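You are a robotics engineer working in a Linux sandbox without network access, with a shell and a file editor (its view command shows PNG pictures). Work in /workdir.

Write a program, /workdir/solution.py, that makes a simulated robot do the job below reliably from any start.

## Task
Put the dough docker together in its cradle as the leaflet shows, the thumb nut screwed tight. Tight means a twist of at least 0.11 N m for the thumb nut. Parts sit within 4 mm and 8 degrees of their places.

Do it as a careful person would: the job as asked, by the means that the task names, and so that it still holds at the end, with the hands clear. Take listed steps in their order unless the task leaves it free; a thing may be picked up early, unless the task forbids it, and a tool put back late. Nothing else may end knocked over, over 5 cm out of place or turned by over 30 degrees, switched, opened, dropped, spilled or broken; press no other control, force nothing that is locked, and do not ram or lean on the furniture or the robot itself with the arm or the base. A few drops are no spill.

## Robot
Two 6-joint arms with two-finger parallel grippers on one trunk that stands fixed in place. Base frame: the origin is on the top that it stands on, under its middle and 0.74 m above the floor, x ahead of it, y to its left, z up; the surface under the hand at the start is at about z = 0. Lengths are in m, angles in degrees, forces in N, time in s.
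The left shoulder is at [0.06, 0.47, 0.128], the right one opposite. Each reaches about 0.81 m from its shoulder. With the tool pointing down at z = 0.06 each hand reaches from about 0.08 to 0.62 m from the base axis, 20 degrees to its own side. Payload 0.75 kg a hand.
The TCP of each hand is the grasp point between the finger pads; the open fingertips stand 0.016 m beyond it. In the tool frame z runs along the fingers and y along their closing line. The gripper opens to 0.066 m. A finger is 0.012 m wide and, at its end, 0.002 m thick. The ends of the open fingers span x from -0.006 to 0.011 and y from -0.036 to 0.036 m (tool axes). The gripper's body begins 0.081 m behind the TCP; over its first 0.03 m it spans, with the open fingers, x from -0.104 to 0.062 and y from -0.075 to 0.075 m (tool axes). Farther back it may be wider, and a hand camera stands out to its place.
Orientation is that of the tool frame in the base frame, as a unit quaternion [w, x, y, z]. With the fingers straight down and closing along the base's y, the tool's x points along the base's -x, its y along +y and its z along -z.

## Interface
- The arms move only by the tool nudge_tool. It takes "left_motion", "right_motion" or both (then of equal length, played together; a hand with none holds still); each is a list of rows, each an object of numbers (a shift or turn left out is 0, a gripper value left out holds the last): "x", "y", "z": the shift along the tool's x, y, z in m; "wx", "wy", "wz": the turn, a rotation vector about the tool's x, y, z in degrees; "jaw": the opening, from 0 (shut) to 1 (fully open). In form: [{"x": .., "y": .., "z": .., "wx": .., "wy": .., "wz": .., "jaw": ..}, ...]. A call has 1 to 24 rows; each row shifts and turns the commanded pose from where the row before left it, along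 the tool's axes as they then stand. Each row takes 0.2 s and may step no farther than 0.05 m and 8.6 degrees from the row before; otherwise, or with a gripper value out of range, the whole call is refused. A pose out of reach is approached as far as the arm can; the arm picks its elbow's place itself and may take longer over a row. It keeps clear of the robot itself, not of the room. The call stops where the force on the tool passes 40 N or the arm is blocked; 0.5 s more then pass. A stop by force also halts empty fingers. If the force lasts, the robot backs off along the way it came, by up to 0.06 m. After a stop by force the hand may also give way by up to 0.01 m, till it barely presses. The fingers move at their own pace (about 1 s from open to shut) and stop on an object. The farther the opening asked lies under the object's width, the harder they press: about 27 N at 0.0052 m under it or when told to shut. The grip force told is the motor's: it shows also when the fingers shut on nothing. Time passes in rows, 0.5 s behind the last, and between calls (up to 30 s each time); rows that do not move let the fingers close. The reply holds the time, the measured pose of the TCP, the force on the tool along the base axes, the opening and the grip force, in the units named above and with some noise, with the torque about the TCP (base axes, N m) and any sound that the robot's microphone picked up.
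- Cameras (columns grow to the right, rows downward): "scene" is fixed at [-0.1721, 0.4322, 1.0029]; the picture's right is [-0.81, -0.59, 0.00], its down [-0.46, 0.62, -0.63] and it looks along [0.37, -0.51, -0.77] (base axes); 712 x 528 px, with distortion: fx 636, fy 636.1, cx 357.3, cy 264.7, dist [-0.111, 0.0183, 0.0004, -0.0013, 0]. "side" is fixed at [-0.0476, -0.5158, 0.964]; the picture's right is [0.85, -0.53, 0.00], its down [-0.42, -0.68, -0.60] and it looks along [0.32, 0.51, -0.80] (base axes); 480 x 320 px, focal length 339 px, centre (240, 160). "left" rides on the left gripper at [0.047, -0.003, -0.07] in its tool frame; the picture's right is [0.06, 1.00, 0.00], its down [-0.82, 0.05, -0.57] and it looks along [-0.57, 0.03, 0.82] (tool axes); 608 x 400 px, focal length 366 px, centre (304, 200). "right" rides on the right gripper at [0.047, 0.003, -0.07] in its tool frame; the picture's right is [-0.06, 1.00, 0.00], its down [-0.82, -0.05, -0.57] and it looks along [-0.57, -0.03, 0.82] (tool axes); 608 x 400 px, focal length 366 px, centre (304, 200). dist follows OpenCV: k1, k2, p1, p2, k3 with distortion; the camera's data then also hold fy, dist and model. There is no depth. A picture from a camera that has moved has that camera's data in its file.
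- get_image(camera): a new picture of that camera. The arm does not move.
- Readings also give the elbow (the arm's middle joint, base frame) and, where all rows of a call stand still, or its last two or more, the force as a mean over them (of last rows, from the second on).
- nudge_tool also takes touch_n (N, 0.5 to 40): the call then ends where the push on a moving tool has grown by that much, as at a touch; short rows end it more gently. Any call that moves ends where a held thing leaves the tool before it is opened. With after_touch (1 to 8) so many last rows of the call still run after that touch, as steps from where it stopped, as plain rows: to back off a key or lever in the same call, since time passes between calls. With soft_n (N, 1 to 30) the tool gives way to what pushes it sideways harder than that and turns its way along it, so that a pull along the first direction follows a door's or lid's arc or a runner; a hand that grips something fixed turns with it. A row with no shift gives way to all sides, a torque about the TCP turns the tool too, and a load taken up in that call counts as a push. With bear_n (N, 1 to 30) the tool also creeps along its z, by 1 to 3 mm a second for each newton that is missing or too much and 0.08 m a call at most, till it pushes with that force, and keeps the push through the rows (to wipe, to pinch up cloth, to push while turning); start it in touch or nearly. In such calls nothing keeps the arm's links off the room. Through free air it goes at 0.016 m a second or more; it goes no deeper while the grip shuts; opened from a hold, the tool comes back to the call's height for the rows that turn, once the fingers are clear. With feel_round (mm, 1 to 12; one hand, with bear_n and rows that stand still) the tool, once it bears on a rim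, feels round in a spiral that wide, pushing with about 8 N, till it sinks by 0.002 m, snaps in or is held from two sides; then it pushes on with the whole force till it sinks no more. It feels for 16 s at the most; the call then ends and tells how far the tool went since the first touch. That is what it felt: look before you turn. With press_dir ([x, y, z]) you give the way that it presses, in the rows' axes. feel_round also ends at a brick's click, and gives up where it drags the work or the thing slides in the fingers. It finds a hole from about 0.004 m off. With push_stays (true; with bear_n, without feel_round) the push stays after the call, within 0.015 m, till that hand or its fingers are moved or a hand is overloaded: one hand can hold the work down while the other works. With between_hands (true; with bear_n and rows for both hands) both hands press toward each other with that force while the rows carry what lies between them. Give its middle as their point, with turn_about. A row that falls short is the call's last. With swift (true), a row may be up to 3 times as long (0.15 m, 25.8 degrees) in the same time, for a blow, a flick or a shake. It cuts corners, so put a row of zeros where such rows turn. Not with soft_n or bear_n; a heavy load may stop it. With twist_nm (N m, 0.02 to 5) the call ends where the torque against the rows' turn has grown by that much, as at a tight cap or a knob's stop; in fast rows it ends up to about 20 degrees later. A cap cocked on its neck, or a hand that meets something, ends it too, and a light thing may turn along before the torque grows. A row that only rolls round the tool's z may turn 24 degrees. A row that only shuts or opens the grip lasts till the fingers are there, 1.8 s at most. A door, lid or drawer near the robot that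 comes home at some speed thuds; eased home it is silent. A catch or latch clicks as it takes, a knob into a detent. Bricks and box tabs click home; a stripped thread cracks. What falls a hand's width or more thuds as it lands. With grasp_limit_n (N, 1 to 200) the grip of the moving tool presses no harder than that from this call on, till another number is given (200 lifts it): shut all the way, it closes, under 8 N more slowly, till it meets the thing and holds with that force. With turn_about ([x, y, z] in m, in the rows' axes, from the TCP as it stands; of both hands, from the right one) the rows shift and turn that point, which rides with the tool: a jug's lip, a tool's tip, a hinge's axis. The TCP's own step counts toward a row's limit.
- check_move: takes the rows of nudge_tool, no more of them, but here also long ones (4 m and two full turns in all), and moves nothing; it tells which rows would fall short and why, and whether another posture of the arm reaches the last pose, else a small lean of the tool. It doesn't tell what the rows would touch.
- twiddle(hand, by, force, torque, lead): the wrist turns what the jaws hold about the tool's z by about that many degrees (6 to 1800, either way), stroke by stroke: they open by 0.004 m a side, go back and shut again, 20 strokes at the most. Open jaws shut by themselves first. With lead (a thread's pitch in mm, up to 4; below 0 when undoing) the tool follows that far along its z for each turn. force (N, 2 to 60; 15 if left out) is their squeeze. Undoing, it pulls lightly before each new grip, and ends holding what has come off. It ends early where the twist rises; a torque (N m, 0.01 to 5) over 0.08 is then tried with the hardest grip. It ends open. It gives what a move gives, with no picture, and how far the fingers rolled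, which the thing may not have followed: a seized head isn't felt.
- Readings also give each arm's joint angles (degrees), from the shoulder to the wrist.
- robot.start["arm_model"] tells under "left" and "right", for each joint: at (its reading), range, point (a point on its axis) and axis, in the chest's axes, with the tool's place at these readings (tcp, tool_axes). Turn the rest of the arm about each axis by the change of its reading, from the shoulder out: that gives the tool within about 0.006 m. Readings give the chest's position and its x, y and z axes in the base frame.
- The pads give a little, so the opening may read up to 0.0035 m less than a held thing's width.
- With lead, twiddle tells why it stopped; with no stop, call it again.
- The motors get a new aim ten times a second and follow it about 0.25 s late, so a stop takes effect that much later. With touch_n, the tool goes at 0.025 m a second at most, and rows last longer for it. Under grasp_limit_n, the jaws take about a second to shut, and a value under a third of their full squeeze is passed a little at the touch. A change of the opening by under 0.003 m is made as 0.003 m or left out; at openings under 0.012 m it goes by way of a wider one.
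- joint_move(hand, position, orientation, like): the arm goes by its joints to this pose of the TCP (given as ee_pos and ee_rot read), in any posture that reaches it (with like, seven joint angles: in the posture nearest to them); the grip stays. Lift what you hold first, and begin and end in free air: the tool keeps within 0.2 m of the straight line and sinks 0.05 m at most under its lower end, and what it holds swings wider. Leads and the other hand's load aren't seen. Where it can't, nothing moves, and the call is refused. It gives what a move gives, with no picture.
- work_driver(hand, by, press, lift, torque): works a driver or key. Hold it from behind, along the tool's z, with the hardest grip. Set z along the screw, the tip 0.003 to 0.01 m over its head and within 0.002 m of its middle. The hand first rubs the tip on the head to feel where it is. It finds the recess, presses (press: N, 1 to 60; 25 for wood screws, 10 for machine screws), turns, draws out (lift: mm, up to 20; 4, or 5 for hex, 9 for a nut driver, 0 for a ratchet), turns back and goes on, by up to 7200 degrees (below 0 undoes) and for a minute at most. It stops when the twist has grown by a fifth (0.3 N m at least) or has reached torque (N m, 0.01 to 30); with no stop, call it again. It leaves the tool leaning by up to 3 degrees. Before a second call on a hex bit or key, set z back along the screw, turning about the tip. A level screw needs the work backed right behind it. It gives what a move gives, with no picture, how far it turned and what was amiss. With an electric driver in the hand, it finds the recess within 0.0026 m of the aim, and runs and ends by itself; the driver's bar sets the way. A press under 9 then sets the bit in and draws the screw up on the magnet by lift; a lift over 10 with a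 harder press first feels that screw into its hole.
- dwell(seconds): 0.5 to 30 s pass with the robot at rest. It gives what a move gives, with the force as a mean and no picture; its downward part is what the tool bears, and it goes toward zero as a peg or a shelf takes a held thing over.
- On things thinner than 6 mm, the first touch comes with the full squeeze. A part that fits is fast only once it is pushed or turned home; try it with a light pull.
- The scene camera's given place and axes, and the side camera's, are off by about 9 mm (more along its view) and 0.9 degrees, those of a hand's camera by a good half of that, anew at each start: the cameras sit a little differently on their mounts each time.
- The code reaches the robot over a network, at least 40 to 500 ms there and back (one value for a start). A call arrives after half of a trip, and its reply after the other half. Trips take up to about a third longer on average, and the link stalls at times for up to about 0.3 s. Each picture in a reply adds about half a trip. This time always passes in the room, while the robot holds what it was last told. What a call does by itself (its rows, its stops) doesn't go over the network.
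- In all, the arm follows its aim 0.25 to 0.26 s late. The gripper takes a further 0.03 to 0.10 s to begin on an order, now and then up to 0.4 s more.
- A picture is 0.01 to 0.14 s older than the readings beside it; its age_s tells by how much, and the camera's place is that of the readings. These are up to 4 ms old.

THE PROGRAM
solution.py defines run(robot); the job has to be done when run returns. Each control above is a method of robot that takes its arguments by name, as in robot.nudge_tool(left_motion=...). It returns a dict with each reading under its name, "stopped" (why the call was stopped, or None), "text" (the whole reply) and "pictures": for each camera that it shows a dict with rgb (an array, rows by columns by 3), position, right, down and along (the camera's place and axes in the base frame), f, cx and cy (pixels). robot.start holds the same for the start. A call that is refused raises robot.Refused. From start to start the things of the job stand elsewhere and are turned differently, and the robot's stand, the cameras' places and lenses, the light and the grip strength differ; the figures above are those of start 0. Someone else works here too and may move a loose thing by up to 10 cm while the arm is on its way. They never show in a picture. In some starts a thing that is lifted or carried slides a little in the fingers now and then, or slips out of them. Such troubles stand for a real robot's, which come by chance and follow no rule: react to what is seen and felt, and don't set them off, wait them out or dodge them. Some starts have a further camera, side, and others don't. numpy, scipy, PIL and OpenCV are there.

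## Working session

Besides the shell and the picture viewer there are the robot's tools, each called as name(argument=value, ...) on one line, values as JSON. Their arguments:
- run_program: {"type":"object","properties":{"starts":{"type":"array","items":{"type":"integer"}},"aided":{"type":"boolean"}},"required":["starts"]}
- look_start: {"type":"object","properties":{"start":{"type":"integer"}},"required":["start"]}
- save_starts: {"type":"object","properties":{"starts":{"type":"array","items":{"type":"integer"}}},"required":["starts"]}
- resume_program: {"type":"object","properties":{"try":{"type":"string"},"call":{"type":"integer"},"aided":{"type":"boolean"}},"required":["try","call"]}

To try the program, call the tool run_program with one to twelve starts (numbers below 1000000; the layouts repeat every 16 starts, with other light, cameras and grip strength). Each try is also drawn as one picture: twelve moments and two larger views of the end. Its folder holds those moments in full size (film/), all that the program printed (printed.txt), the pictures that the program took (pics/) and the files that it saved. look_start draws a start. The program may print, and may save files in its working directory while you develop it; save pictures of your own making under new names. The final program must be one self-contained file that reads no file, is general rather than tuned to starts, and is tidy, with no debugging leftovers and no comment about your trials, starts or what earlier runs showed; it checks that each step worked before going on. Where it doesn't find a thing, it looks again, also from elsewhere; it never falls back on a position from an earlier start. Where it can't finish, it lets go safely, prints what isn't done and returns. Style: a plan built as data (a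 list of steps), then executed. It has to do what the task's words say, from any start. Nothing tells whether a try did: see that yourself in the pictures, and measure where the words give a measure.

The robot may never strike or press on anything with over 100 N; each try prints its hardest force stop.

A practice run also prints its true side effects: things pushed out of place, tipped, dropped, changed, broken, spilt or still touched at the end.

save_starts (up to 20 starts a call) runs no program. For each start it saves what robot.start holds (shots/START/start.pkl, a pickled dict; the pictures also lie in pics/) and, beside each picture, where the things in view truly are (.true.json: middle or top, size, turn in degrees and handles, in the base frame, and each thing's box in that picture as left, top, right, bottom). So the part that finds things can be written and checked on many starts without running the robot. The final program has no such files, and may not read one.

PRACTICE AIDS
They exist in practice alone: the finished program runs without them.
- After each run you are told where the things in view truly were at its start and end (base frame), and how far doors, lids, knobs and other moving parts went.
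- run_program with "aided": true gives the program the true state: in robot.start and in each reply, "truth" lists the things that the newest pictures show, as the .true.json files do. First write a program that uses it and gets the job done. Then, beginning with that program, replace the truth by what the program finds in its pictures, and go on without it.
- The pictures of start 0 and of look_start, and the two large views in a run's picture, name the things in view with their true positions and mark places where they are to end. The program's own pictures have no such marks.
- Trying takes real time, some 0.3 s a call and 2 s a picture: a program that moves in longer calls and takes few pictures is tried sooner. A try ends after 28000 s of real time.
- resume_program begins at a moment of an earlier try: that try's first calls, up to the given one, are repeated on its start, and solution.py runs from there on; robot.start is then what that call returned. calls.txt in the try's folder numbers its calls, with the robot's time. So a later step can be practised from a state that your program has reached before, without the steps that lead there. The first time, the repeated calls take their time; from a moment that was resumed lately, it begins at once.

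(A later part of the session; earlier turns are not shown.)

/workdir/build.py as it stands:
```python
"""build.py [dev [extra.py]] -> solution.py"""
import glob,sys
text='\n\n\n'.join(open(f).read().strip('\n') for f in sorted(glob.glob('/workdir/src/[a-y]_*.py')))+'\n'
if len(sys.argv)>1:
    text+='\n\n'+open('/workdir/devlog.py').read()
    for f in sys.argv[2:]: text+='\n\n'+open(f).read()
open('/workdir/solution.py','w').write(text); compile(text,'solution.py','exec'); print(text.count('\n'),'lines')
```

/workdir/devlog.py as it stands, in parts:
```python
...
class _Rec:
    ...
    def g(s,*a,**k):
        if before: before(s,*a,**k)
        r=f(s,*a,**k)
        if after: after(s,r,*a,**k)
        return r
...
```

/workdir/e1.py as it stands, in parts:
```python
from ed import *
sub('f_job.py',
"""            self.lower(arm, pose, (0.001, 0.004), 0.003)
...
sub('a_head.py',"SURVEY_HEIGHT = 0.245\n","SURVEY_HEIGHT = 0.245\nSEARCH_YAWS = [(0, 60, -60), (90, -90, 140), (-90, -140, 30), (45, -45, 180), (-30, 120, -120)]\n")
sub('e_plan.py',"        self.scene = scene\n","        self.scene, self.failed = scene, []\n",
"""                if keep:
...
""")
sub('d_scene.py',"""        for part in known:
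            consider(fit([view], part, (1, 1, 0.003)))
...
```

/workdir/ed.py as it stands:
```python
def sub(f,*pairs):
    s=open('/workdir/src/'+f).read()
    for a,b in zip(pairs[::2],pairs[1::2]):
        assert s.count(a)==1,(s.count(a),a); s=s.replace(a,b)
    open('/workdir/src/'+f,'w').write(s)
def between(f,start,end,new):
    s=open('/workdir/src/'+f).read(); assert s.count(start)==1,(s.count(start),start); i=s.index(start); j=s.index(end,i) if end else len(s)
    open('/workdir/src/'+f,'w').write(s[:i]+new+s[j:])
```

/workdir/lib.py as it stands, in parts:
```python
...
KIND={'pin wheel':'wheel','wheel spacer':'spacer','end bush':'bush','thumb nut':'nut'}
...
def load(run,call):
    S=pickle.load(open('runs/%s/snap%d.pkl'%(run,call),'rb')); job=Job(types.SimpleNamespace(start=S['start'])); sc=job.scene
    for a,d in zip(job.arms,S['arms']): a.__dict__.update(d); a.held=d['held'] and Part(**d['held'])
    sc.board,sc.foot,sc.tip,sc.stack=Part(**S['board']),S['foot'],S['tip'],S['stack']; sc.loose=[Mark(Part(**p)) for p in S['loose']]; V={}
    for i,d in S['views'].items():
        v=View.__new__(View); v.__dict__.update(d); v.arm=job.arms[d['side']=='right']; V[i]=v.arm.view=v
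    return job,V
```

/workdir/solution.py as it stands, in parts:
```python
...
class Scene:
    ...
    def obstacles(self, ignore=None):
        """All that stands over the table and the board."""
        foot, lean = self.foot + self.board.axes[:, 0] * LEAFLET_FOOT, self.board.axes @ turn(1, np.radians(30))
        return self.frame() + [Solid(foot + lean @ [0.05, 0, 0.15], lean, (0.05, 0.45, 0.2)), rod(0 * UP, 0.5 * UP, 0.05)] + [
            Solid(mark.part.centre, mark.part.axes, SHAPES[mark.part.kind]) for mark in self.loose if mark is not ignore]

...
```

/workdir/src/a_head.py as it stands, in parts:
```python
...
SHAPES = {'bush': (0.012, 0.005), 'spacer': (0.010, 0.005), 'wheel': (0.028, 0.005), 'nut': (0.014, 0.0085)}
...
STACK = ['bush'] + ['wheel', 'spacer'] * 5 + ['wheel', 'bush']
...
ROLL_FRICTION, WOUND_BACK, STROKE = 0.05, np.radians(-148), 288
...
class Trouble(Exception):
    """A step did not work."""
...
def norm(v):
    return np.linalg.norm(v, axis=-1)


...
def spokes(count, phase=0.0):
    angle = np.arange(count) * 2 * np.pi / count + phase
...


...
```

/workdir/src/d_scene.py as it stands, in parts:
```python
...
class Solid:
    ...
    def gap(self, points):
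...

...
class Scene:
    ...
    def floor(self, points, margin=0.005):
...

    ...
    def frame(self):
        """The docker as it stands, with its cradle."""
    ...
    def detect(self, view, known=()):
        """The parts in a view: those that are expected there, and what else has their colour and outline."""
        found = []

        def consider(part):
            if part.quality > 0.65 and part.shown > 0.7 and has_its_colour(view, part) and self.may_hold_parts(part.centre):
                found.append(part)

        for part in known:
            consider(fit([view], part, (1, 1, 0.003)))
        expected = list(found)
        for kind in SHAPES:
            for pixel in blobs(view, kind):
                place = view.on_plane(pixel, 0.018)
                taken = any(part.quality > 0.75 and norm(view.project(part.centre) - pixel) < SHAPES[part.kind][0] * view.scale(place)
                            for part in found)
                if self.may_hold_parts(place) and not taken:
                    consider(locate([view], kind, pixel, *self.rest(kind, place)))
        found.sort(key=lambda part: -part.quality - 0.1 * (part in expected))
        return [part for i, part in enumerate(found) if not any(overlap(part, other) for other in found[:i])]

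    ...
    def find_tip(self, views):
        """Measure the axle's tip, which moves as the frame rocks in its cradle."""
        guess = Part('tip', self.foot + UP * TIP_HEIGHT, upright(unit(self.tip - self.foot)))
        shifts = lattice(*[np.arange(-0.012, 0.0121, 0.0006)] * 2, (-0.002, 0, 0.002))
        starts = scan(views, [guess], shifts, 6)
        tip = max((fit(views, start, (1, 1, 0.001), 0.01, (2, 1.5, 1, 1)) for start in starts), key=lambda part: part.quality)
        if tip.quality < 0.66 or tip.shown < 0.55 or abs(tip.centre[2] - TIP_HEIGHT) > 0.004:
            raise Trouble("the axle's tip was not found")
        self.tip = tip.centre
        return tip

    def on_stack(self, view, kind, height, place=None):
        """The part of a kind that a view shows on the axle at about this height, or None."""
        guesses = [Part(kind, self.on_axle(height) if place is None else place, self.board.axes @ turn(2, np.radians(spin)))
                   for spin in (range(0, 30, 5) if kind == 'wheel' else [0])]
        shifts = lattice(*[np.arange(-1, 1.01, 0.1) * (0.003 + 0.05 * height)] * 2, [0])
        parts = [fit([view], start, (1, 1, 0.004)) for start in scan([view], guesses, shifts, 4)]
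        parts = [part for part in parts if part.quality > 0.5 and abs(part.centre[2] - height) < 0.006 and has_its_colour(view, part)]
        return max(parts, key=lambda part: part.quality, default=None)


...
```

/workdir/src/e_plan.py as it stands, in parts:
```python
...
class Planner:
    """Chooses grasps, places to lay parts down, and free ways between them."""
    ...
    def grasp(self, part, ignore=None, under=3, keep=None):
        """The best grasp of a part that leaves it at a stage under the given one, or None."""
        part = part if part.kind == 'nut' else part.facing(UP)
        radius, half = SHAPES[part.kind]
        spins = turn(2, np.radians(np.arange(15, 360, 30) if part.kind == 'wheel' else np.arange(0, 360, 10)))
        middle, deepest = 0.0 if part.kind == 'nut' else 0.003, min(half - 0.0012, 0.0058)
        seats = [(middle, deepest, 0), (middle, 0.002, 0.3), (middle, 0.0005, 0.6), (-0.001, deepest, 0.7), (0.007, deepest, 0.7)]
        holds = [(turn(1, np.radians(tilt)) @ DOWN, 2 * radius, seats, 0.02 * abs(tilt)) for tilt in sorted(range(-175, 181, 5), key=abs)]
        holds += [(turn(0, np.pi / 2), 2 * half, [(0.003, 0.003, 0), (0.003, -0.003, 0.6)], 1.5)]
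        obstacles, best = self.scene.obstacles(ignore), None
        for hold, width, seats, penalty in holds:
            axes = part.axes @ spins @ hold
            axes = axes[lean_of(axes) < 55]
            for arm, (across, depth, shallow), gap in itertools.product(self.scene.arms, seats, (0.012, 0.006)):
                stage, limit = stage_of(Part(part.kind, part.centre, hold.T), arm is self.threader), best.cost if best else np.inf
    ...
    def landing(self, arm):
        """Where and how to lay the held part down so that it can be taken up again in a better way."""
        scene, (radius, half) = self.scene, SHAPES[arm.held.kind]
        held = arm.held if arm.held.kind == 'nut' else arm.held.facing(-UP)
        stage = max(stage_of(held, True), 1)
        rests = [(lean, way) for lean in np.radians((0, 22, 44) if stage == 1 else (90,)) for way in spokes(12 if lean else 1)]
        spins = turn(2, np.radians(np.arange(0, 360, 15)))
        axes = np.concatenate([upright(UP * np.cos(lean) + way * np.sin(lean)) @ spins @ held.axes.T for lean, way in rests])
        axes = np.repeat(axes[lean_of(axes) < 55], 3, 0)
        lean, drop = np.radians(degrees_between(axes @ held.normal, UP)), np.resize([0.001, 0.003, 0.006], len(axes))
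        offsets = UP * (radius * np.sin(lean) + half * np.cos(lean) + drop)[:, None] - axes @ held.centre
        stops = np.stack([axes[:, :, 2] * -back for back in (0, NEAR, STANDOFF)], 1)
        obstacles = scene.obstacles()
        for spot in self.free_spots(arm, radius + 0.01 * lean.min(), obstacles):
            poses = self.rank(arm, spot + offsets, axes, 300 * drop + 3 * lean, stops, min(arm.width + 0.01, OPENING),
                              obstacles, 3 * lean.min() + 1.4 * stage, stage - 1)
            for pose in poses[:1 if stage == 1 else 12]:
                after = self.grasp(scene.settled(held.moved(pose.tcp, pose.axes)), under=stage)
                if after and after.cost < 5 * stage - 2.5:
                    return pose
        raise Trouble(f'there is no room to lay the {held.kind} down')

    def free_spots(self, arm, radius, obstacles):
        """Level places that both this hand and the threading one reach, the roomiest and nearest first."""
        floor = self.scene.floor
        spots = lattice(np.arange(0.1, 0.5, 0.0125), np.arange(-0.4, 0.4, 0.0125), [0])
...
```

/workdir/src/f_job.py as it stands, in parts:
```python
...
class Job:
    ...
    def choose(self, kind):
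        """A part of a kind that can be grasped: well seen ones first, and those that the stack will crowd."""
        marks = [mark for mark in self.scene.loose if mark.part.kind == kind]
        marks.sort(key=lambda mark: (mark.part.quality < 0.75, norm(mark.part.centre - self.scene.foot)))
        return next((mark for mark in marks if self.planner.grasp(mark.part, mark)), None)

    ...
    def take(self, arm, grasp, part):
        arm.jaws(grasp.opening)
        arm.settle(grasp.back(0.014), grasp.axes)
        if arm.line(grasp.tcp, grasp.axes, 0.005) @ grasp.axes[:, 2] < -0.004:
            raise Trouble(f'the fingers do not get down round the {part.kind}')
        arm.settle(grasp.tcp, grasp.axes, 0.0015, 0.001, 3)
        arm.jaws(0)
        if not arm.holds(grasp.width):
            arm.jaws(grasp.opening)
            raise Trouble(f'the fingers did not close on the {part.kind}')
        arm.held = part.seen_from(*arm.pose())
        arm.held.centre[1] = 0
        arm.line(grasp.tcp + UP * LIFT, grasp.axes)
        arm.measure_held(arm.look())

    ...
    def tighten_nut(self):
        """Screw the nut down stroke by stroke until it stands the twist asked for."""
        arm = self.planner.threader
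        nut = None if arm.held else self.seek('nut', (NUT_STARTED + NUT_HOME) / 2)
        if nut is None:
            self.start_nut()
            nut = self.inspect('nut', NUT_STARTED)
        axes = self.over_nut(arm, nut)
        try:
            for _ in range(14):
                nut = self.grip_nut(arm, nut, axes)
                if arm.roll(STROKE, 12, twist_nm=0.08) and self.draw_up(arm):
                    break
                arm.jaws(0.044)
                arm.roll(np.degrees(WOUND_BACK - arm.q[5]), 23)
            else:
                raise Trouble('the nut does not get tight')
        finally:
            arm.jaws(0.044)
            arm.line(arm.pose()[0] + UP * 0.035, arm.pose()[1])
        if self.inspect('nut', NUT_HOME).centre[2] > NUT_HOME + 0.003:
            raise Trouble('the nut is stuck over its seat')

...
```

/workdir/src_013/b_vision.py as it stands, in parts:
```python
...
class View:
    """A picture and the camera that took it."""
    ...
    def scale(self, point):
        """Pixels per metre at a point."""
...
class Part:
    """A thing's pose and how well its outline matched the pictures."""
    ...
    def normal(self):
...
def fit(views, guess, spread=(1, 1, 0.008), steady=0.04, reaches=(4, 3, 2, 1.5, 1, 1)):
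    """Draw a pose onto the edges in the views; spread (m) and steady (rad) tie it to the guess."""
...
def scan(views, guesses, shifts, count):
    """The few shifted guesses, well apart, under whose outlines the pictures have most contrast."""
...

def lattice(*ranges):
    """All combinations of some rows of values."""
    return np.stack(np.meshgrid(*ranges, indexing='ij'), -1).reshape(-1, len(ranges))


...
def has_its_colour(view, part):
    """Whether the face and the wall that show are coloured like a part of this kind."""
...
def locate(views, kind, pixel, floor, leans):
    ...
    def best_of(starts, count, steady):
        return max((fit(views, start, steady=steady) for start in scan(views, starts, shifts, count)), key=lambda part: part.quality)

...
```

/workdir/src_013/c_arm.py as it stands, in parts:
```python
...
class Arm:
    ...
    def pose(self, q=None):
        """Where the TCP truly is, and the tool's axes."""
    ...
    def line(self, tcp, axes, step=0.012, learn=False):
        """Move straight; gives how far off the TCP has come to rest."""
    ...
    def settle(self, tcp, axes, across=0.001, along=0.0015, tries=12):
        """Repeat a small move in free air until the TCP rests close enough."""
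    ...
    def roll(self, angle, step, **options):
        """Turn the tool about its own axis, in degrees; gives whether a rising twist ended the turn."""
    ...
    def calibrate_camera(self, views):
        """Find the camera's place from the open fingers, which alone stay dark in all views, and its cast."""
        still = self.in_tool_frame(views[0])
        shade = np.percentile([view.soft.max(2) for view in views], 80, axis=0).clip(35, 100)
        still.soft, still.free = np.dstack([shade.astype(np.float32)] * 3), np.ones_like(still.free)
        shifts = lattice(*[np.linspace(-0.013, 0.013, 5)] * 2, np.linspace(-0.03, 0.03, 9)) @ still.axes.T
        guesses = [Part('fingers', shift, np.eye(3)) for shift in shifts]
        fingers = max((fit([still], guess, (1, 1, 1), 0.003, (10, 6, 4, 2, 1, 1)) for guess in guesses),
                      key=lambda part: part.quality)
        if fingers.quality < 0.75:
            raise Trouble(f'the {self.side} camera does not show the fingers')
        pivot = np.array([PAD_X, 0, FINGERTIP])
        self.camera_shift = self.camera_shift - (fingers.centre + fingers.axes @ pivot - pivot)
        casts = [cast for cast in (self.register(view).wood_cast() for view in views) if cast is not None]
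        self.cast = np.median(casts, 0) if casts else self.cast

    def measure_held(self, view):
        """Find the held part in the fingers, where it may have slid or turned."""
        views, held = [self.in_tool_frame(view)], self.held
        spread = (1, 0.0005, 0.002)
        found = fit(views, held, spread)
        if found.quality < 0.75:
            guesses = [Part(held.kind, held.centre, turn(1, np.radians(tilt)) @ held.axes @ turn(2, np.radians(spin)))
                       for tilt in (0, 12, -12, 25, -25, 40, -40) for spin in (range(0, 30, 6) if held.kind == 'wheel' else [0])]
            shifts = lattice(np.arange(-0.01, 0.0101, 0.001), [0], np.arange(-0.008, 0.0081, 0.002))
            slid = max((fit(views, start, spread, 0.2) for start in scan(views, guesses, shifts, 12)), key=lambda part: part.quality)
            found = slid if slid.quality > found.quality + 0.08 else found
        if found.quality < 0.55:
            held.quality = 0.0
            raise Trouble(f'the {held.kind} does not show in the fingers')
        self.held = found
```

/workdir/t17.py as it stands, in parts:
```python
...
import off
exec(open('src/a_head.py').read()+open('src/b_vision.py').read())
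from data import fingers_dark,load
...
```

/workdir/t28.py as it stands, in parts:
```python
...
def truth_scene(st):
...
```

View /workdir/v/m.png

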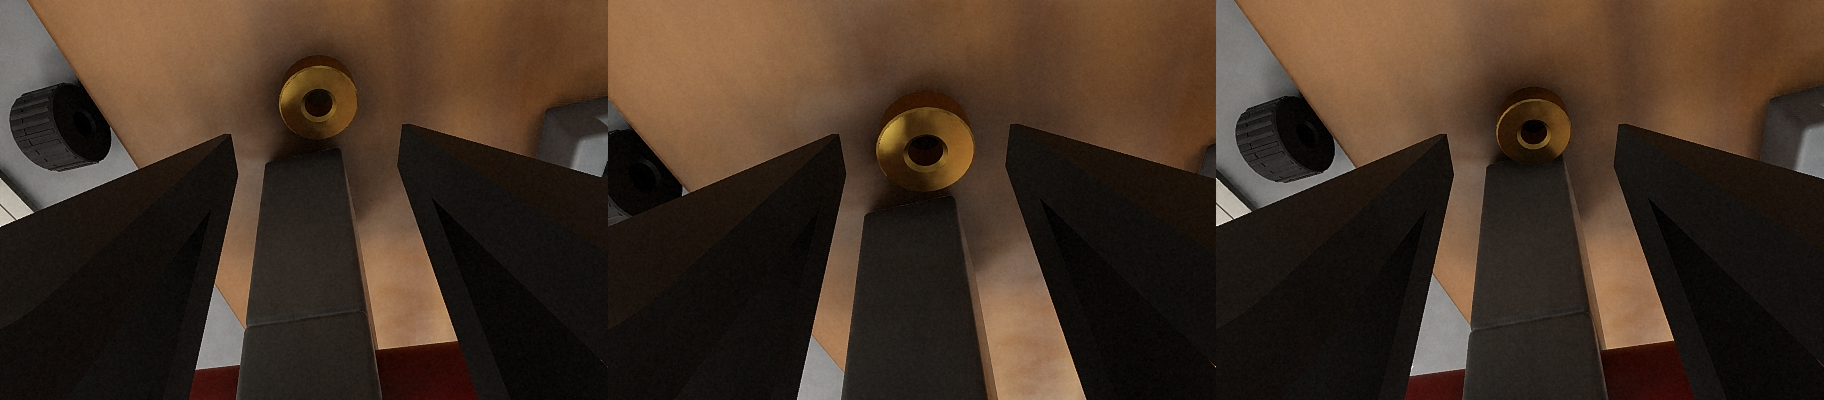

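```bash
cd /workdir && export OMP_NUM_THREADS=1 OPENBLAS_NUM_THREADS=1 && cp -r src src_014 && cat > e2.py <<'E'
from ed import *
sub('d_scene.py',"""        for part in known:
            consider(fit([view], part, (1, 1, 0.003)))
""","""        for part in known:
            consider(find_again(view, part))
""")
sub('b_vision.py','''def lattice(*ranges):''','''def best_match(parts):
    return max(parts, key=lambda part: part.quality, default=None)


def find_again(view, part):
    """The pose of a part that is expected in a view; from close by, it is also sought a little way off."""
    found = fit([view], part, (1, 1, 0.003))
    if found.quality < 0.7 and view.scale(part.centre) > 2000:
        starts = scan([view], [part], lattice(*[np.linspace(-0.008, 0.008, 11)] * 3), 4)
        found = best_match([found, *(fit([view], start, (1, 1, 0.003), 0.15) for start in starts)])
    return found


def lattice(*ranges):''',
"""        return max((fit(views, start, steady=steady) for start in scan(views, starts, shifts, count)), key=lambda part: part.quality)""",
"""        return best_match(fit(views, start, steady=steady) for start in scan(views, starts, shifts, count))""")
sub('c_arm.py',"""        fingers = max((fit([still], guess, (1, 1, 1), 0.003, (10, 6, 4, 2, 1, 1)) for guess in guesses),
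                      key=lambda part: part.quality)
""","""        fingers = best_match(fit([still], guess, (1, 1, 1), 0.003, (10, 6, 4, 2, 1, 1)) for guess in guesses)
""","""max((fit(views, start, spread, 0.2) for start in scan(views, guesses, shifts, 12)), key=lambda part: part.quality)""",
"""best_match(fit(views, start, spread, 0.2) for start in scan(views, guesses, shifts, 12))""")
sub('d_scene.py',"""max((fit(views, start, (1, 1, 0.001), 0.01, (2, 1.5, 1, 1)) for start in starts), key=lambda part: part.quality)""",
"""best_match(fit(views, start, (1, 1, 0.001), 0.01, (2, 1.5, 1, 1)) for start in starts)""",
"""        parts = [part for part in parts if part.quality > 0.5 and abs(part.centre[2] - height) < 0.006 and has_its_colour(view, part)]
        return max(parts, key=lambda part: part.quality, default=None)
""","""        return best_match(part for part in parts
                          if part.quality > 0.5 and abs(part.centre[2] - height) < 0.006 and has_its_colour(view, part))
""")
sub('e_plan.py',"(-0.001, deepest, 0.7), (0.007, deepest, 0.7)]","(0.0005, deepest, 0.5), (0.006, deepest, 0.7)]")
sub('f_job.py',"(mark.part.quality < 0.75, norm(","(mark.part.quality < 0.75, len(mark.sightings) < 2, norm(",
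"""        if arm.line(grasp.tcp, grasp.axes, 0.005) @ grasp.axes[:, 2] < -0.004:
            raise Trouble(f'the fingers do not get down round the {part.kind}')
        arm.settle(grasp.tcp, grasp.axes, 0.0015, 0.001, 3)
""","""        if arm.line(grasp.tcp, grasp.axes, 0.005) @ grasp.axes[:, 2] > -0.0055:
            arm.settle(grasp.tcp, grasp.axes, 0.0015, 0.001, 3)
        if (grasp.tcp - arm.pose()[0]) @ grasp.axes[:, 2] > 0.003:
            raise Trouble(f'the fingers do not get down round the {part.kind}')
""",
"if arm.roll(STROKE, 12, twist_nm=0.08) and","if arm.roll(STROKE, 4 if self.attempt else 12, twist_nm=0.08) and",
"NUT_HOME + 0.003","NUT_HOME + 0.0045")
E
python e2.py && cat > t49.py <<'E'
from lib import *
for f in sorted(glob.glob(sys.argv[1]+'/missed.pkl')):
    for d in pickle.load(open(f,'rb')):
        v=View.__new__(View); v.__dict__.update(d['view']); p=Part(**d['part']); t0=time.time(); g=find_again(v,p)
        T=[t for t in d['truth'] if KIND.get(t['name'])==p.kind]; t=min(T,key=lambda t:norm(t['centre']-p.centre)) if T else None
        print(d['run'][5:],d['call'],p.kind,'scale %.0f'%v.scale(p.centre),p.centre,g.centre,g.normal.round(2),'q%.2f shown %.2f'%(g.quality,g.shown),has_its_colour(v,g),t and (t['centre'],t['tilt']),'%.2fs'%(time.time()-t0))
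E
python t49.py 'runs/01[34]_*'; python t30.py
```

```text
013_start12 40 bush scale 2890 [ 0.2226 -0.2316  0.0219] [ 0.2134 -0.2418  0.0176] [ 0.7  -0.48  0.53] q0.35 shown 1.00 True ([0.221, -0.243, 0.019], 0) 0.03s
013_start12 237 wheel scale 2961 [ 0.3506 -0.3435  0.019 ] [ 0.3551 -0.3432  0.0246] [-0.02  0.01  1.  ] q0.10 shown 1.00 False ([0.419, -0.285, 0.019], 0) 0.03s
013_start15 42 bush scale 2841 [ 0.1667 -0.0235  0.005 ] [ 0.1681 -0.0249  0.0063] [0.01 0.02 1.  ] q0.09 shown 1.00 False ([0.183, 0.053, 0.005], 0) 0.03s
013_start15 44 bush scale 2872 [ 0.1662 -0.0247  0.005 ] [ 0.1663 -0.0213  0.0113] [-0.   -0.01  1.  ] q0.08 shown 1.00 False ([0.183, 0.053, 0.005], 0) 0.02s
013_start3 243 spacer scale 2769 [ 0.1526 -0.0589  0.0202] [ 0.1463 -0.0647  0.0111] [-0.77  0.05  0.64] q0.49 shown 1.00 True ([0.153, -0.071, 0.01], 90) 0.03s
013_start3 251 spacer scale 3352 [ 0.1442 -0.0722  0.0099] [ 0.1431 -0.072   0.012 ] [ 1.   -0.    0.02] q0.73 shown 1.00 True ([0.153, -0.071, 0.01], 90) 0.00s
013_start3 255 spacer scale 2747 [ 0.4177 -0.0365  0.0272] [ 0.4254 -0.0363  0.0325] [ 0.36 -0.01  0.93] q0.24 shown 1.00 False ([0.478, -0.046, 0.005], 180) 0.03s
013_start3 321 spacer scale 2791 [ 0.153  -0.0589  0.0206] [ 0.1467 -0.0644  0.0144] [-0.75  0.13  0.65] q0.44 shown 1.00 False ([0.153, -0.071, 0.01], 90) 0.03s
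013_start5 157 spacer scale 2894 [0.1752 0.0252 0.005 ] [0.1703 0.0172 0.0133] [-0.01 -0.02  1.  ] q0.09 shown 1.00 False ([0.153, 0.092, 0.005], 0) 0.03s
013_start6 444 wheel scale 2844 [0.2098 0.2479 0.0155] [0.2098 0.2571 0.0129] [0.   0.37 0.93] q0.83 shown 1.00 True ([0.214, 0.256, 0.013], 23) 0.03s
014_start17 573 wheel scale 2798 [ 0.2325 -0.3223  0.0175] [ 0.2357 -0.3239  0.0223] [-0.02 -0.61  0.79] q0.29 shown 1.00 False ([0.23, -0.349, 0.005], 0) 0.03s
014_start18 305 wheel scale 2996 [0.3014 0.0251 0.019 ] [0.3048 0.0301 0.0153] [ 0.02 -0.03  1.  ] q0.11 shown 0.99 False ([0.353, -0.031, 0.019], 0) 0.03s
014_start19 40 bush scale 3234 [ 0.1453 -0.1332  0.0154] [ 0.1416 -0.1407  0.0133] [0.16 0.32 0.93] q0.41 shown 1.00 False ([0.141, -0.152, 0.005], 0) 0.03s
014_start19 242 spacer scale 3142 [ 0.1508 -0.0614  0.019 ] [ 0.145  -0.0702  0.014 ] [-0.82  0.13  0.56] q0.56 shown 1.00 True ([0.153, -0.071, 0.01], 90) 0.03s
014_start19 561 nut scale 3017 [ 0.4601 -0.1932  0.0063] [ 0.4579 -0.1943  0.0158] [ 1.   -0.01 -0.  ] q0.79 shown 1.00 True ([0.465, -0.192, 0.014], 90) 0.03s
014_start19 571 nut scale 3057 [ 0.4534 -0.1955  0.0167] [ 0.4579 -0.1937  0.016 ] [ 1.    0.02 -0.  ] q0.82 shown 1.00 True ([0.465, -0.192, 0.014], 90) 0.03s
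014_start19 581 nut scale 3082 [ 0.4535 -0.1955  0.0167] [ 0.4579 -0.1938  0.0159] [ 1.    0.03 -0.  ] q0.82 shown 1.00 True ([0.465, -0.192, 0.014], 90) 0.03s
014_start19 591 nut scale 3167 [ 0.4534 -0.1953  0.0168] [ 0.4578 -0.1936  0.0171] [1.   0.03 0.05] q0.77 shown 1.00 True ([0.465, -0.192, 0.014], 90) 0.03s
014_start20 390 spacer scale 2664 [ 0.426  -0.3239  0.0165] [ 0.4302 -0.3281  0.011 ] [-0.04 -0.81  0.59] q0.78 shown 1.00 True ([0.433, -0.329, 0.011], 51) 0.03s
014_start23 42 bush scale 2682 [0.2671 0.0695 0.0189] [0.2676 0.0694 0.0188] [-0. -0.  1.] q0.22 shown 1.00 False ([0.239, 0.159, 0.019], 0) 0.03s
014_start23 346 wheel scale 2893 [0.2112 0.2356 0.0174] [0.2013 0.2355 0.014 ] [-0.38 -0.01  0.92] q0.88 shown 1.00 True ([0.194, 0.235, 0.013], 23) 0.03s
014_start24 88 bush scale 2837 [0.1766 0.0359 0.005 ] [0.17   0.0293 0.0036] [0.01 0.   1.  ] q0.17 shown 1.00 False ([0.092, 0.082, 0.005], 0) 0.02s
014_start25 217 wheel scale 3309 [ 0.3575 -0.345   0.0191] [ 0.3591 -0.3371  0.0245] [-0.01 -0.03  1.  ] q0.21 shown 1.00 False ([0.306, -0.293, 0.019], 0) 0.03s
014_start26 524 spacer scale 3089 [ 0.4151 -0.3052  0.0191] [ 0.4104 -0.3122  0.0138] [0.   0.04 1.  ] q0.25 shown 1.00 False ([0.419, -0.333, 0.005], 0) 0.02s
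014_start27 142 wheel scale 2745 [0.4719 0.1198 0.019 ] [0.4799 0.126  0.0134] [0.03 0.02 1.  ] q0.16 shown 1.00 False ([0.494, 0.196, 0.019], 0) 0.03s
014_start27 629 nut scale 2590 [ 0.2043 -0.0297  0.0107] [ 0.2141 -0.0373  0.0089] [0.74 0.01 0.67] q0.70 shown 1.00 False ([0.364, 0.168, 0.023], 0) 0.02s
layout 0 16 grasps 3.9 s
layout 1 19 grasps 5.7 s
layout 2 19 grasps 11.3 s
    spacer [ 0.531 -0.045  0.005] left cost 4.74 stage 1 lean 35
layout 3 16 grasps 10.0 s
    spacer [ 0.153 -0.071  0.01 ] right cost 4.96 stage 1 lean 14
      landing spacer [ 0.153 -0.071  0.01 ] 0.2 s cost 2.41 lean 53
    bush [ 0.374 -0.184  0.019] right cost 3.36 stage 0 lean 4
    nut [ 0.465 -0.192  0.014] right cost 4.81 stage 1 lean 10
      landing nut [ 0.465 -0.192  0.014] 0.1 s cost 3.25 lean 36
layout 4 19 grasps 9.1 s
layout 5 18 grasps 9.9 s
    spacer [0.296 0.017 0.019] right cost 2.82 stage 0 lean 4
layout 6 18 grasps 8.6 s
    spacer [0.343 0.003 0.019] right cost 1.78 stage 0 lean 4
layout 7 19 grasps 16.6 s
    spacer [0.288 0.023 0.019] right cost 2.67 stage 0 lean 4
    bush [ 0.422 -0.087  0.019] right cost 2.47 stage 0 lean 4
layout 8 19 grasps 7.9 s
layout 9 16 grasps 2.9 s
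layout 10 20 grasps 12.9 s
    spacer [0.391 0.022 0.019] right cost 1.68 stage 0 lean 4
layout 11 19 grasps 8.3 s
layout 12 18 grasps 7.7 s
layout 13 21 grasps 8.7 s
layout 14 18 grasps 4.8 s
layout 15 23 grasps 14.9 s
```

```bash
cd /workdir && export OMP_NUM_THREADS=1 OPENBLAS_NUM_THREADS=1 && python - <<'E'
from ed import *
sub('f_job.py',"""        marks.sort(key=lambda mark: (mark.part.quality < 0.75, len(mark.sightings) < 2, norm(mark.part.centre - self.scene.foot)))
""","""        marks.sort(key=lambda mark: (mark.part.quality < 0.75, kind == 'nut' and -len(mark.sightings),
                                     norm(mark.part.centre - self.scene.foot)))
""")
E
cat t28.py | head -30; cat > t50.py <<'E'
from t28 import *
def work(a):
    kind,n=a
    sc=truth_scene(1); pl=Planner(sc); sc.loose=[]; sc.stack=STACK[:n]; rows=[]
    for a in sc.arms: a.q=a.home
    r,h=SHAPES[kind]
    for x in np.arange(0.59,0.05,-0.02):
        row=''
        for y in np.arange(0.10,-0.181,-0.02):
            c=np.array([x,y,0.]); fl=sc.floor(c,0); c[2]=fl+h
            if sc.floor(c,r+.001)!=fl or min(s.gap(c+spokes(16)*r).min() for s in sc.frame())<0.001: row+=' .'; continue
            g=pl.grasp(Part(kind,c,np.eye(3)))
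            row+=' X' if g is None else ' %d'%min(g.cost,9)
        rows.append('%.2f'%x+row)
    return rows
from multiprocessing import Pool
R=Pool(2).map(work,[('bush',12),('wheel',11),('nut',13),('spacer',10)],1)
for rows in zip(*R): print(' | '.join(rows))
E
time python t50.py
```

```text
from lib import *
import json
def truth_scene(st):
    S=pickle.load(open('shots/%d/start.pkl'%st,'rb')); rb=types.SimpleNamespace(start=S); arms=[Arm(rb,h) for h in('left','right')]
    T=json.load(open('shots/%d/pics/000_scene.true.json'%st))['things']; sc=Scene(arms)
    fr=np.array([x for x in T if x['name']=='docker frame'][0]['centre'])
    sc.foot=fr*[1,1,0]-[0.0955,0,0]; sc.tip=sc.foot+UP*TIP_HEIGHT; sc.board=Part('board',sc.foot+[BOARD_MIDDLE,0,0.014],np.eye(3))
    for t in T:
        if t['name'] not in KIND: continue
        c=np.array(t['centre']); tl=t['tilt']; kind=KIND[t['name']]
        if tl<4 or tl>176: ax=turn(2,np.radians(t['yaw']))@(DOWN if tl>90 else np.eye(3))
        else:
            loc=c-sc.board.centre; k=np.argmax(abs(loc[:2])-BOARD_HALF); out=np.eye(3)[k]*np.sign(loc[k]); a=np.radians(min(tl,180-tl))
            ax=upright(UP*np.cos(a)+out*np.sin(a))
        m=Mark(Part(kind,c,ax)); sc.loose.append(m)
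    return sc
def work(st):
    sc=truth_scene(st); pl=Planner(sc); out=[]
    for m in sc.loose:
        t0=time.time(); g=pl.grasp(m.part,m); t1=time.time()-t0
        tl=degrees_between(m.part.normal,UP)
        if g is None: out.append('%d %s %s tilt %d NONE'%(st,m.part.kind,m.part.centre,tl)); continue
        held=m.part.seen_from(g.tcp,g.axes)
        if g.cost>1.3 or g.stage: out.append('%d %s %s tilt %d: %s cost %.2f stage %d lean %d open %.3f held %s n %s t %.2f'%(st,m.part.kind,m.part.centre,tl,g.arm.side,g.cost,g.stage,lean_of(g.axes),g.opening,np.round(held.centre*1e3,1),np.round(held.normal,2),t1))
    return pl.threader.side,len(sc.loose),out
if __name__=='__main__':
    from multiprocessing import Pool
    for st,(s,n,o) in enumerate(Pool(2).map(work,range(16))):
        print('layout',st,s,n)
        for l in o: print('   ',l)
Still running in the background as job /tmp/bash_jobs.1000/fd77ab6db17c (pid 5384).
```

```bash
cat /tmp/bash_jobs.1000/fd77ab6db17c/stdout /tmp/bash_jobs.1000/fd77ab6db17c/stderr | tail -32
```

```text
        for l in o: print('   ',l)
0.59 X X X X X X X X X X X X X X X | 0.59 X X X X X X X X X X X X X X X | 0.59 X X X X X X X X X X X X X X X | 0.59 X X X X X X X X X X X X X X X
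0.57 X X X X X X X X X X X X X X X | 0.57 X X X X X X X X X X X X X X X | 0.57 X X X X X X X X X X X X X X X | 0.57 X X X X X X X X X X X X X X X
0.55 5 5 5 X X X X X X X 5 4 3 3 3 | 0.55 X X X X X X X X X X X X X X X | 0.55 3 4 4 7 X X X X X X 5 3 3 3 3 | 0.55 5 5 5 8 X X X X X X 5 4 3 3 3
0.53 3 3 3 3 4 4 5 6 4 4 1 0 0 0 0 | 0.53 3 3 3 X X X X X X X 5 0 0 0 0 | 0.53 2 2 3 3 4 4 4 7 4 4 1 0 0 0 0 | 0.53 3 3 3 3 3 4 5 6 4 3 1 0 0 0 0
0.51 . . . . . . . . . . . . . . . | 0.51 . . . . . . . . . . . . . . . | 0.51 . . . . . . . . . . . . . . . | 0.51 . . . . . . . . . . . . . . .
0.49 2 2 3 3 3 3 4 5 3 0 0 0 0 0 0 | 0.49 2 2 3 3 3 4 5 7 4 1 0 0 0 0 0 | 0.49 2 2 2 2 3 3 4 5 3 0 0 0 0 0 0 | 0.49 2 2 3 3 3 3 4 5 3 0 0 0 0 0 0
0.47 2 2 2 3 3 3 6 7 5 3 0 0 0 0 0 | 0.47 2 2 2 3 3 3 . . . 1 0 0 0 0 0 | 0.47 2 2 2 2 2 3 6 7 4 3 0 0 0 0 0 | 0.47 2 2 2 3 3 3 6 6 5 3 0 0 0 0 0
0.45 2 2 2 2 3 3 . . . 3 0 0 0 0 0 | 0.45 2 2 2 2 3 . . . . . 0 0 0 0 0 | 0.45 2 2 2 2 2 3 . . . 3 0 0 0 0 0 | 0.45 2 2 2 2 3 3 . . . 3 0 0 0 0 0
0.43 2 2 2 2 2 3 . . . 3 0 0 0 0 0 | 0.43 2 2 2 2 2 . . X . . 0 0 0 0 0 | 0.43 2 2 2 2 2 3 . . . 3 0 0 0 0 0 | 0.43 2 2 2 2 2 3 . . . 3 0 0 0 0 0
0.41 2 2 2 2 2 3 . . . 3 0 0 0 0 0 | 0.41 2 2 2 2 2 . . . . . 0 0 0 0 0 | 0.41 2 2 2 2 2 3 . . . 3 0 0 0 0 0 | 0.41 2 2 2 2 2 3 . . . 3 0 0 0 0 0
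0.39 2 2 2 2 2 3 5 8 5 3 0 0 0 0 0 | 0.39 2 2 2 2 2 3 . . . 3 0 0 0 0 0 | 0.39 2 2 2 2 1 3 4 7 4 3 0 0 0 0 0 | 0.39 2 2 2 2 2 3 4 8 4 3 0 0 0 0 0
0.37 2 2 2 1 2 3 6 X 6 3 0 0 0 0 0 | 0.37 2 2 2 2 3 4 . . . 4 2 0 0 0 0 | 0.37 2 2 2 1 1 3 5 X 5 3 0 0 0 0 0 | 0.37 2 2 2 1 2 3 5 9 5 3 0 0 0 0 0
0.35 2 2 1 1 3 3 . . . 3 2 0 0 0 0 | 0.35 2 2 2 1 3 . . . . . 3 0 0 0 0 | 0.35 2 2 0 1 3 3 . . . 3 0 0 0 0 0 | 0.35 2 2 1 1 3 3 . . . 3 1 0 0 0 0
0.33 2 2 0 1 3 4 . . . 4 3 0 0 0 0 | 0.33 2 2 0 1 3 . . . . . 3 0 0 0 0 | 0.33 2 2 0 1 3 3 . . . 4 3 0 0 0 0 | 0.33 2 2 0 1 3 3 . . . 3 3 0 0 0 0
0.31 2 1 0 1 3 4 . . . 4 3 2 0 0 0 | 0.31 2 1 1 3 3 . . . . . 3 3 0 0 0 | 0.31 2 0 0 3 3 4 . . . 4 3 2 0 0 0 | 0.31 2 1 0 1 3 4 . . . 4 3 1 0 0 0
0.29 2 0 0 3 3 4 . . . 4 3 3 0 0 0 | 0.29 2 0 0 2 3 . . . . . 3 2 0 0 0 | 0.29 2 0 0 3 3 4 . . . 4 3 3 0 0 0 | 0.29 2 0 0 3 3 4 . . . 4 3 2 0 0 0
0.27 2 0 0 2 3 4 . . . 4 3 2 0 0 0 | 0.27 2 0 0 3 3 . . . . . 3 3 0 0 0 | 0.27 1 0 0 1 3 4 . . . 4 3 2 0 0 0 | 0.27 2 0 0 2 3 4 . . . 4 3 1 0 0 0
0.25 0 0 0 0 3 3 4 5 4 4 3 0 0 0 0 | 0.25 0 0 0 1 3 3 . . . 4 3 1 0 0 0 | 0.25 0 0 0 0 3 3 4 4 4 3 3 0 0 0 0 | 0.25 0 0 0 0 3 3 4 4 4 4 3 0 0 0 0
0.23 0 0 0 0 2 3 3 3 3 3 2 0 0 0 0 | 0.23 0 0 0 0 3 3 3 4 3 3 3 0 0 0 0 | 0.23 0 0 0 0 2 3 3 3 3 3 2 0 0 0 0 | 0.23 0 0 0 0 2 3 3 3 3 3 2 0 0 0 0
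0.21 0 0 0 0 0 1 3 3 3 1 0 0 0 0 0 | 0.21 0 0 0 0 0 0 3 3 3 1 0 0 0 0 0 | 0.21 0 0 0 0 0 1 3 3 3 1 0 0 0 0 0 | 0.21 0 0 0 0 0 1 3 3 3 0 0 0 0 0 0
0.19 0 0 0 0 0 0 0 0 0 0 0 0 0 0 0 | 0.19 . . . . . . . . . . . . . . . | 0.19 0 0 0 0 0 0 0 0 0 0 0 0 0 0 0 | 0.19 0 0 0 0 0 0 0 0 0 0 0 0 0 0 0
0.17 0 0 0 0 0 0 0 0 0 0 0 0 0 0 0 | 0.17 0 0 0 0 0 0 0 0 0 0 0 0 0 0 0 | 0.17 0 0 0 0 0 0 0 0 0 0 0 0 0 0 0 | 0.17 0 0 0 0 0 0 0 0 0 0 0 0 0 0 0
0.15 0 0 0 0 0 0 0 0 0 0 0 0 0 0 0 | 0.15 0 0 0 0 0 0 0 0 0 0 0 0 0 0 0 | 0.15 0 0 0 0 0 0 0 0 0 0 0 0 0 0 0 | 0.15 0 0 0 0 0 0 0 0 0 0 0 0 0 0 0
0.13 0 0 0 0 0 0 0 0 0 0 0 0 0 0 0 | 0.13 0 0 0 0 0 0 0 0 0 0 0 0 0 0 0 | 0.13 0 0 0 0 0 0 0 0 0 0 0 0 0 0 0 | 0.13 0 0 0 0 0 0 0 0 0 0 0 0 0 0 0
0.11 0 0 0 0 0 1 0 0 0 0 0 0 0 0 0 | 0.11 0 0 0 0 1 0 1 0 0 0 0 0 0 0 0 | 0.11 0 0 0 0 0 1 1 0 0 0 0 0 0 0 0 | 0.11 0 0 0 0 0 1 0 0 0 0 0 0 0 0 0
0.09 0 0 1 3 3 3 3 3 1 0 0 0 0 0 0 | 0.09 0 0 3 3 3 3 3 3 2 0 0 0 0 0 0 | 0.09 1 1 1 3 3 3 3 3 1 0 0 0 0 0 0 | 0.09 0 0 1 3 3 3 3 3 1 0 0 0 0 0 0
0.07 2 3 3 3 3 4 3 3 3 3 0 0 0 0 0 | 0.07 2 3 3 3 3 4 4 3 3 3 0 0 0 0 0 | 0.07 2 3 3 3 3 3 3 3 3 3 0 0 0 0 0 | 0.07 2 3 3 3 3 4 3 3 3 3 0 0 0 0 0

real	10m32.025s
user	17m38.017s
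sys	0m7.503s
```

```bash
cd /workdir && python - <<'E'
from ed import *
sub('e_plan.py',"""        rests = [(lean, way) for lean in np.radians((0, 22, 44) if stage == 1 else (90,)) for way in spokes(12 if lean else 1)]
""","""        leans = np.radians((0, 22, 44) if stage == 1 else (90, 180))
        rests = [(lean, way) for lean in leans for way in spokes(12 if lean % np.pi else 1)]
""","half * np.cos(lean) + drop","half * abs(np.cos(lean)) + drop",
"""        obstacles = scene.obstacles()
        for spot""","""        obstacles, makeshift = scene.obstacles(), None
        for spot""",
"""                    return pose
        raise Trouble(f'there is no room to lay the {held.kind} down')
""","""                    return pose
                makeshift = makeshift or pose
        if makeshift is None:
            raise Trouble(f'there is no room to lay the {held.kind} down')
        return makeshift
""")
E
python build.py && cat > lint.py <<'E'
import ast,re,collections
s=open('solution.py').read(); T=ast.parse(s); words=collections.Counter(re.findall(r'[A-Za-z_]\w*',s))
for n in ast.walk(T):
    names=[]
    if isinstance(n,(ast.FunctionDef,ast.ClassDef)): names=[n.name]+([a.arg for a in n.args.args] if isinstance(n,ast.FunctionDef) else [])
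    elif isinstance(n,ast.Name) and isinstance(n.ctx,ast.Store): names=[n.id]
    elif isinstance(n,ast.Attribute) and isinstance(n.ctx,ast.Store): names=[n.attr]
    elif isinstance(n,ast.alias): names=[n.asname or n.name]
    for x in names:
        if words[x]<2: print('unused',x)
for f in ast.walk(T):
    if isinstance(f,ast.FunctionDef):
        st={n.id for n in ast.walk(f) if isinstance(n,ast.Name) and isinstance(n.ctx,ast.Store)}|{a.arg for a in f.args.args}; ld={n.id for n in ast.walk(f) if isinstance(n,ast.Name) and isinstance(n.ctx,ast.Load)}
        if st-ld-{'_','self'}: print(f.name,st-ld-{'_','self'})
L=[(i+1,len(l)) for i,l in enumerate(s.split('\n')) if len(l)>120]; print(len(L),'long lines')
E
python lint.py; awk 'length>120{print FILENAME":"FNR": "$0}' src/*.py
```

```text
1697 lines
unused run
unused BORE
scan {'score'}
28 long lines
src/b_vision.py:144:         return Part(self.kind, self.centre, self.axes @ DOWN, self.quality, self.shown) if self.normal @ way < 0 else self
src/b_vision.py:215:         targets = [np.zeros(6), (guess.centre - centre) / spread, np.cross(axes[:, 2], guess.normal) @ axes[:, :2] / steady]
src/b_vision.py:290:     middle, around = (colours_at(view, part, np.vstack([ring(radius, np.sign(sight) * SHAPES['nut'][1], 12)[0] for radius in radii]))
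src/b_vision.py:316:             wide, narrow = cv2.minEnclosingCircle(rim.astype(np.float32))[1], min(cv2.minAreaRect(rim.astype(np.float32))[1])
src/c_arm.py:229:                        for tilt in (0, 12, -12, 25, -25, 40, -40) for spin in (range(0, 30, 6) if held.kind == 'wheel' else [0])]
src/d_scene.py:80:         return [Solid(at(0.0225, 0.024), axes, (0.041, 0.019, 0.010)), Solid(at(0.148, 0.06), axes, (0.015, 0.0215, 0.047)),
src/d_scene.py:81:                 rod(at(0.047, 0.02), at(0.047, 0.1), 0.005), rod(at(0.047, HANDLE_HEIGHT), at(0.08, HANDLE_HEIGHT), 0.005),
src/d_scene.py:82:                 rod(at(0.08, HANDLE_HEIGHT), at(0.2, HANDLE_HEIGHT), 0.014), rod(self.on_axle(0.02), self.tip, AXLE_RADIUS)
src/d_scene.py:89:         return self.frame() + [Solid(foot + lean @ [0.05, 0, 0.15], lean, (0.05, 0.45, 0.2)), rod(0 * UP, 0.5 * UP, 0.05)] + [
src/d_scene.py:90:             Solid(mark.part.centre, mark.part.axes, SHAPES[mark.part.kind]) for mark in self.loose if mark is not ignore]
src/d_scene.py:113:         reachable = any(norm(point - arm.shoulder) < 0.72 for arm in self.arms) and norm(point[:2]) > 0.07 and point[0] > -0.05
src/d_scene.py:136:         whiten = np.array([upright(unit(ray)).T / (np.array([[0.002], [0.002], [0.03]]) * norm(ray) + 0.0002) for ray in local])
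src/d_scene.py:160:                 trust, faith = [1 / np.hypot(1, norm(off) / weight / 2.5) for off, weight in ((sighted, trust), (known, faith))]
src/d_scene.py:177:                 near = [mark for seen, mark, offset in pairs if seen is part and norm(offset[:2] - offsets[support.argmax()]) < 0.018]
src/d_scene.py:207:             if part.quality > 0.65 and part.shown > 0.7 and has_its_colour(view, part) and self.may_hold_parts(part.centre):
src/d_scene.py:216:                 taken = any(part.quality > 0.75 and norm(view.project(part.centre) - pixel) < SHAPES[part.kind][0] * view.scale(place)
src/d_scene.py:228:         shown = {mark: view.sees(view.project(Solid(mark.part.centre, mark.part.axes, SHAPES[mark.part.kind]).corners())).mean()
src/d_scene.py:255:         middle, sides, angle = cv2.minAreaRect(places[labels == np.bincount(labels[labels > 0]).argmax()][:, :2].astype(np.float32))
src/d_scene.py:278:         guesses = [Part(kind, self.on_axle(height) if place is None else place, self.board.axes @ turn(2, np.radians(spin)))
src/e_plan.py:82:                       for i, price, free in zip(batch, total, (beside > 0.001) & (below > 0.0002)) if free and price < limit]
src/e_plan.py:92:         seats = [(middle, deepest, 0), (middle, 0.002, 0.3), (middle, 0.0005, 0.6), (0.0005, deepest, 0.5), (0.006, deepest, 0.7)]
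src/e_plan.py:93:         holds = [(turn(1, np.radians(tilt)) @ DOWN, 2 * radius, seats, 0.02 * abs(tilt)) for tilt in sorted(range(-175, 181, 5), key=abs)]
src/e_plan.py:100:                 stage, limit = stage_of(Part(part.kind, part.centre, hold.T), arm is self.threader), best.cost if best else np.inf
src/e_plan.py:125:         axes = np.concatenate([upright(UP * np.cos(lean) + way * np.sin(lean)) @ spins @ held.axes.T for lean, way in rests])
src/e_plan.py:151:         cost = np.where(space > 0.012, 40 * np.maximum(0.05 - space, 0) + 20 * beyond + 2 * norm(spots - arm.pose()[0]), np.inf)
src/e_plan.py:201:         return arm.allows(q) and room(arm, q, hand_spheres(arm.width, arm.held), self.scene.obstacles() + self.scene.ground()) > gap
src/e_plan.py:210:             places += [np.r_[tcp[:2], height] + inward * pull for height in (0.1, 0.16, 0.225, 0.27) for pull in (0, 0.08)
src/f_job.py:115:             same = grasp.arm is arm and norm(rotvec(grasp.axes.T @ last.axes)) < 0.3 and norm(grasp.tcp - last.tcp) < 0.008
```

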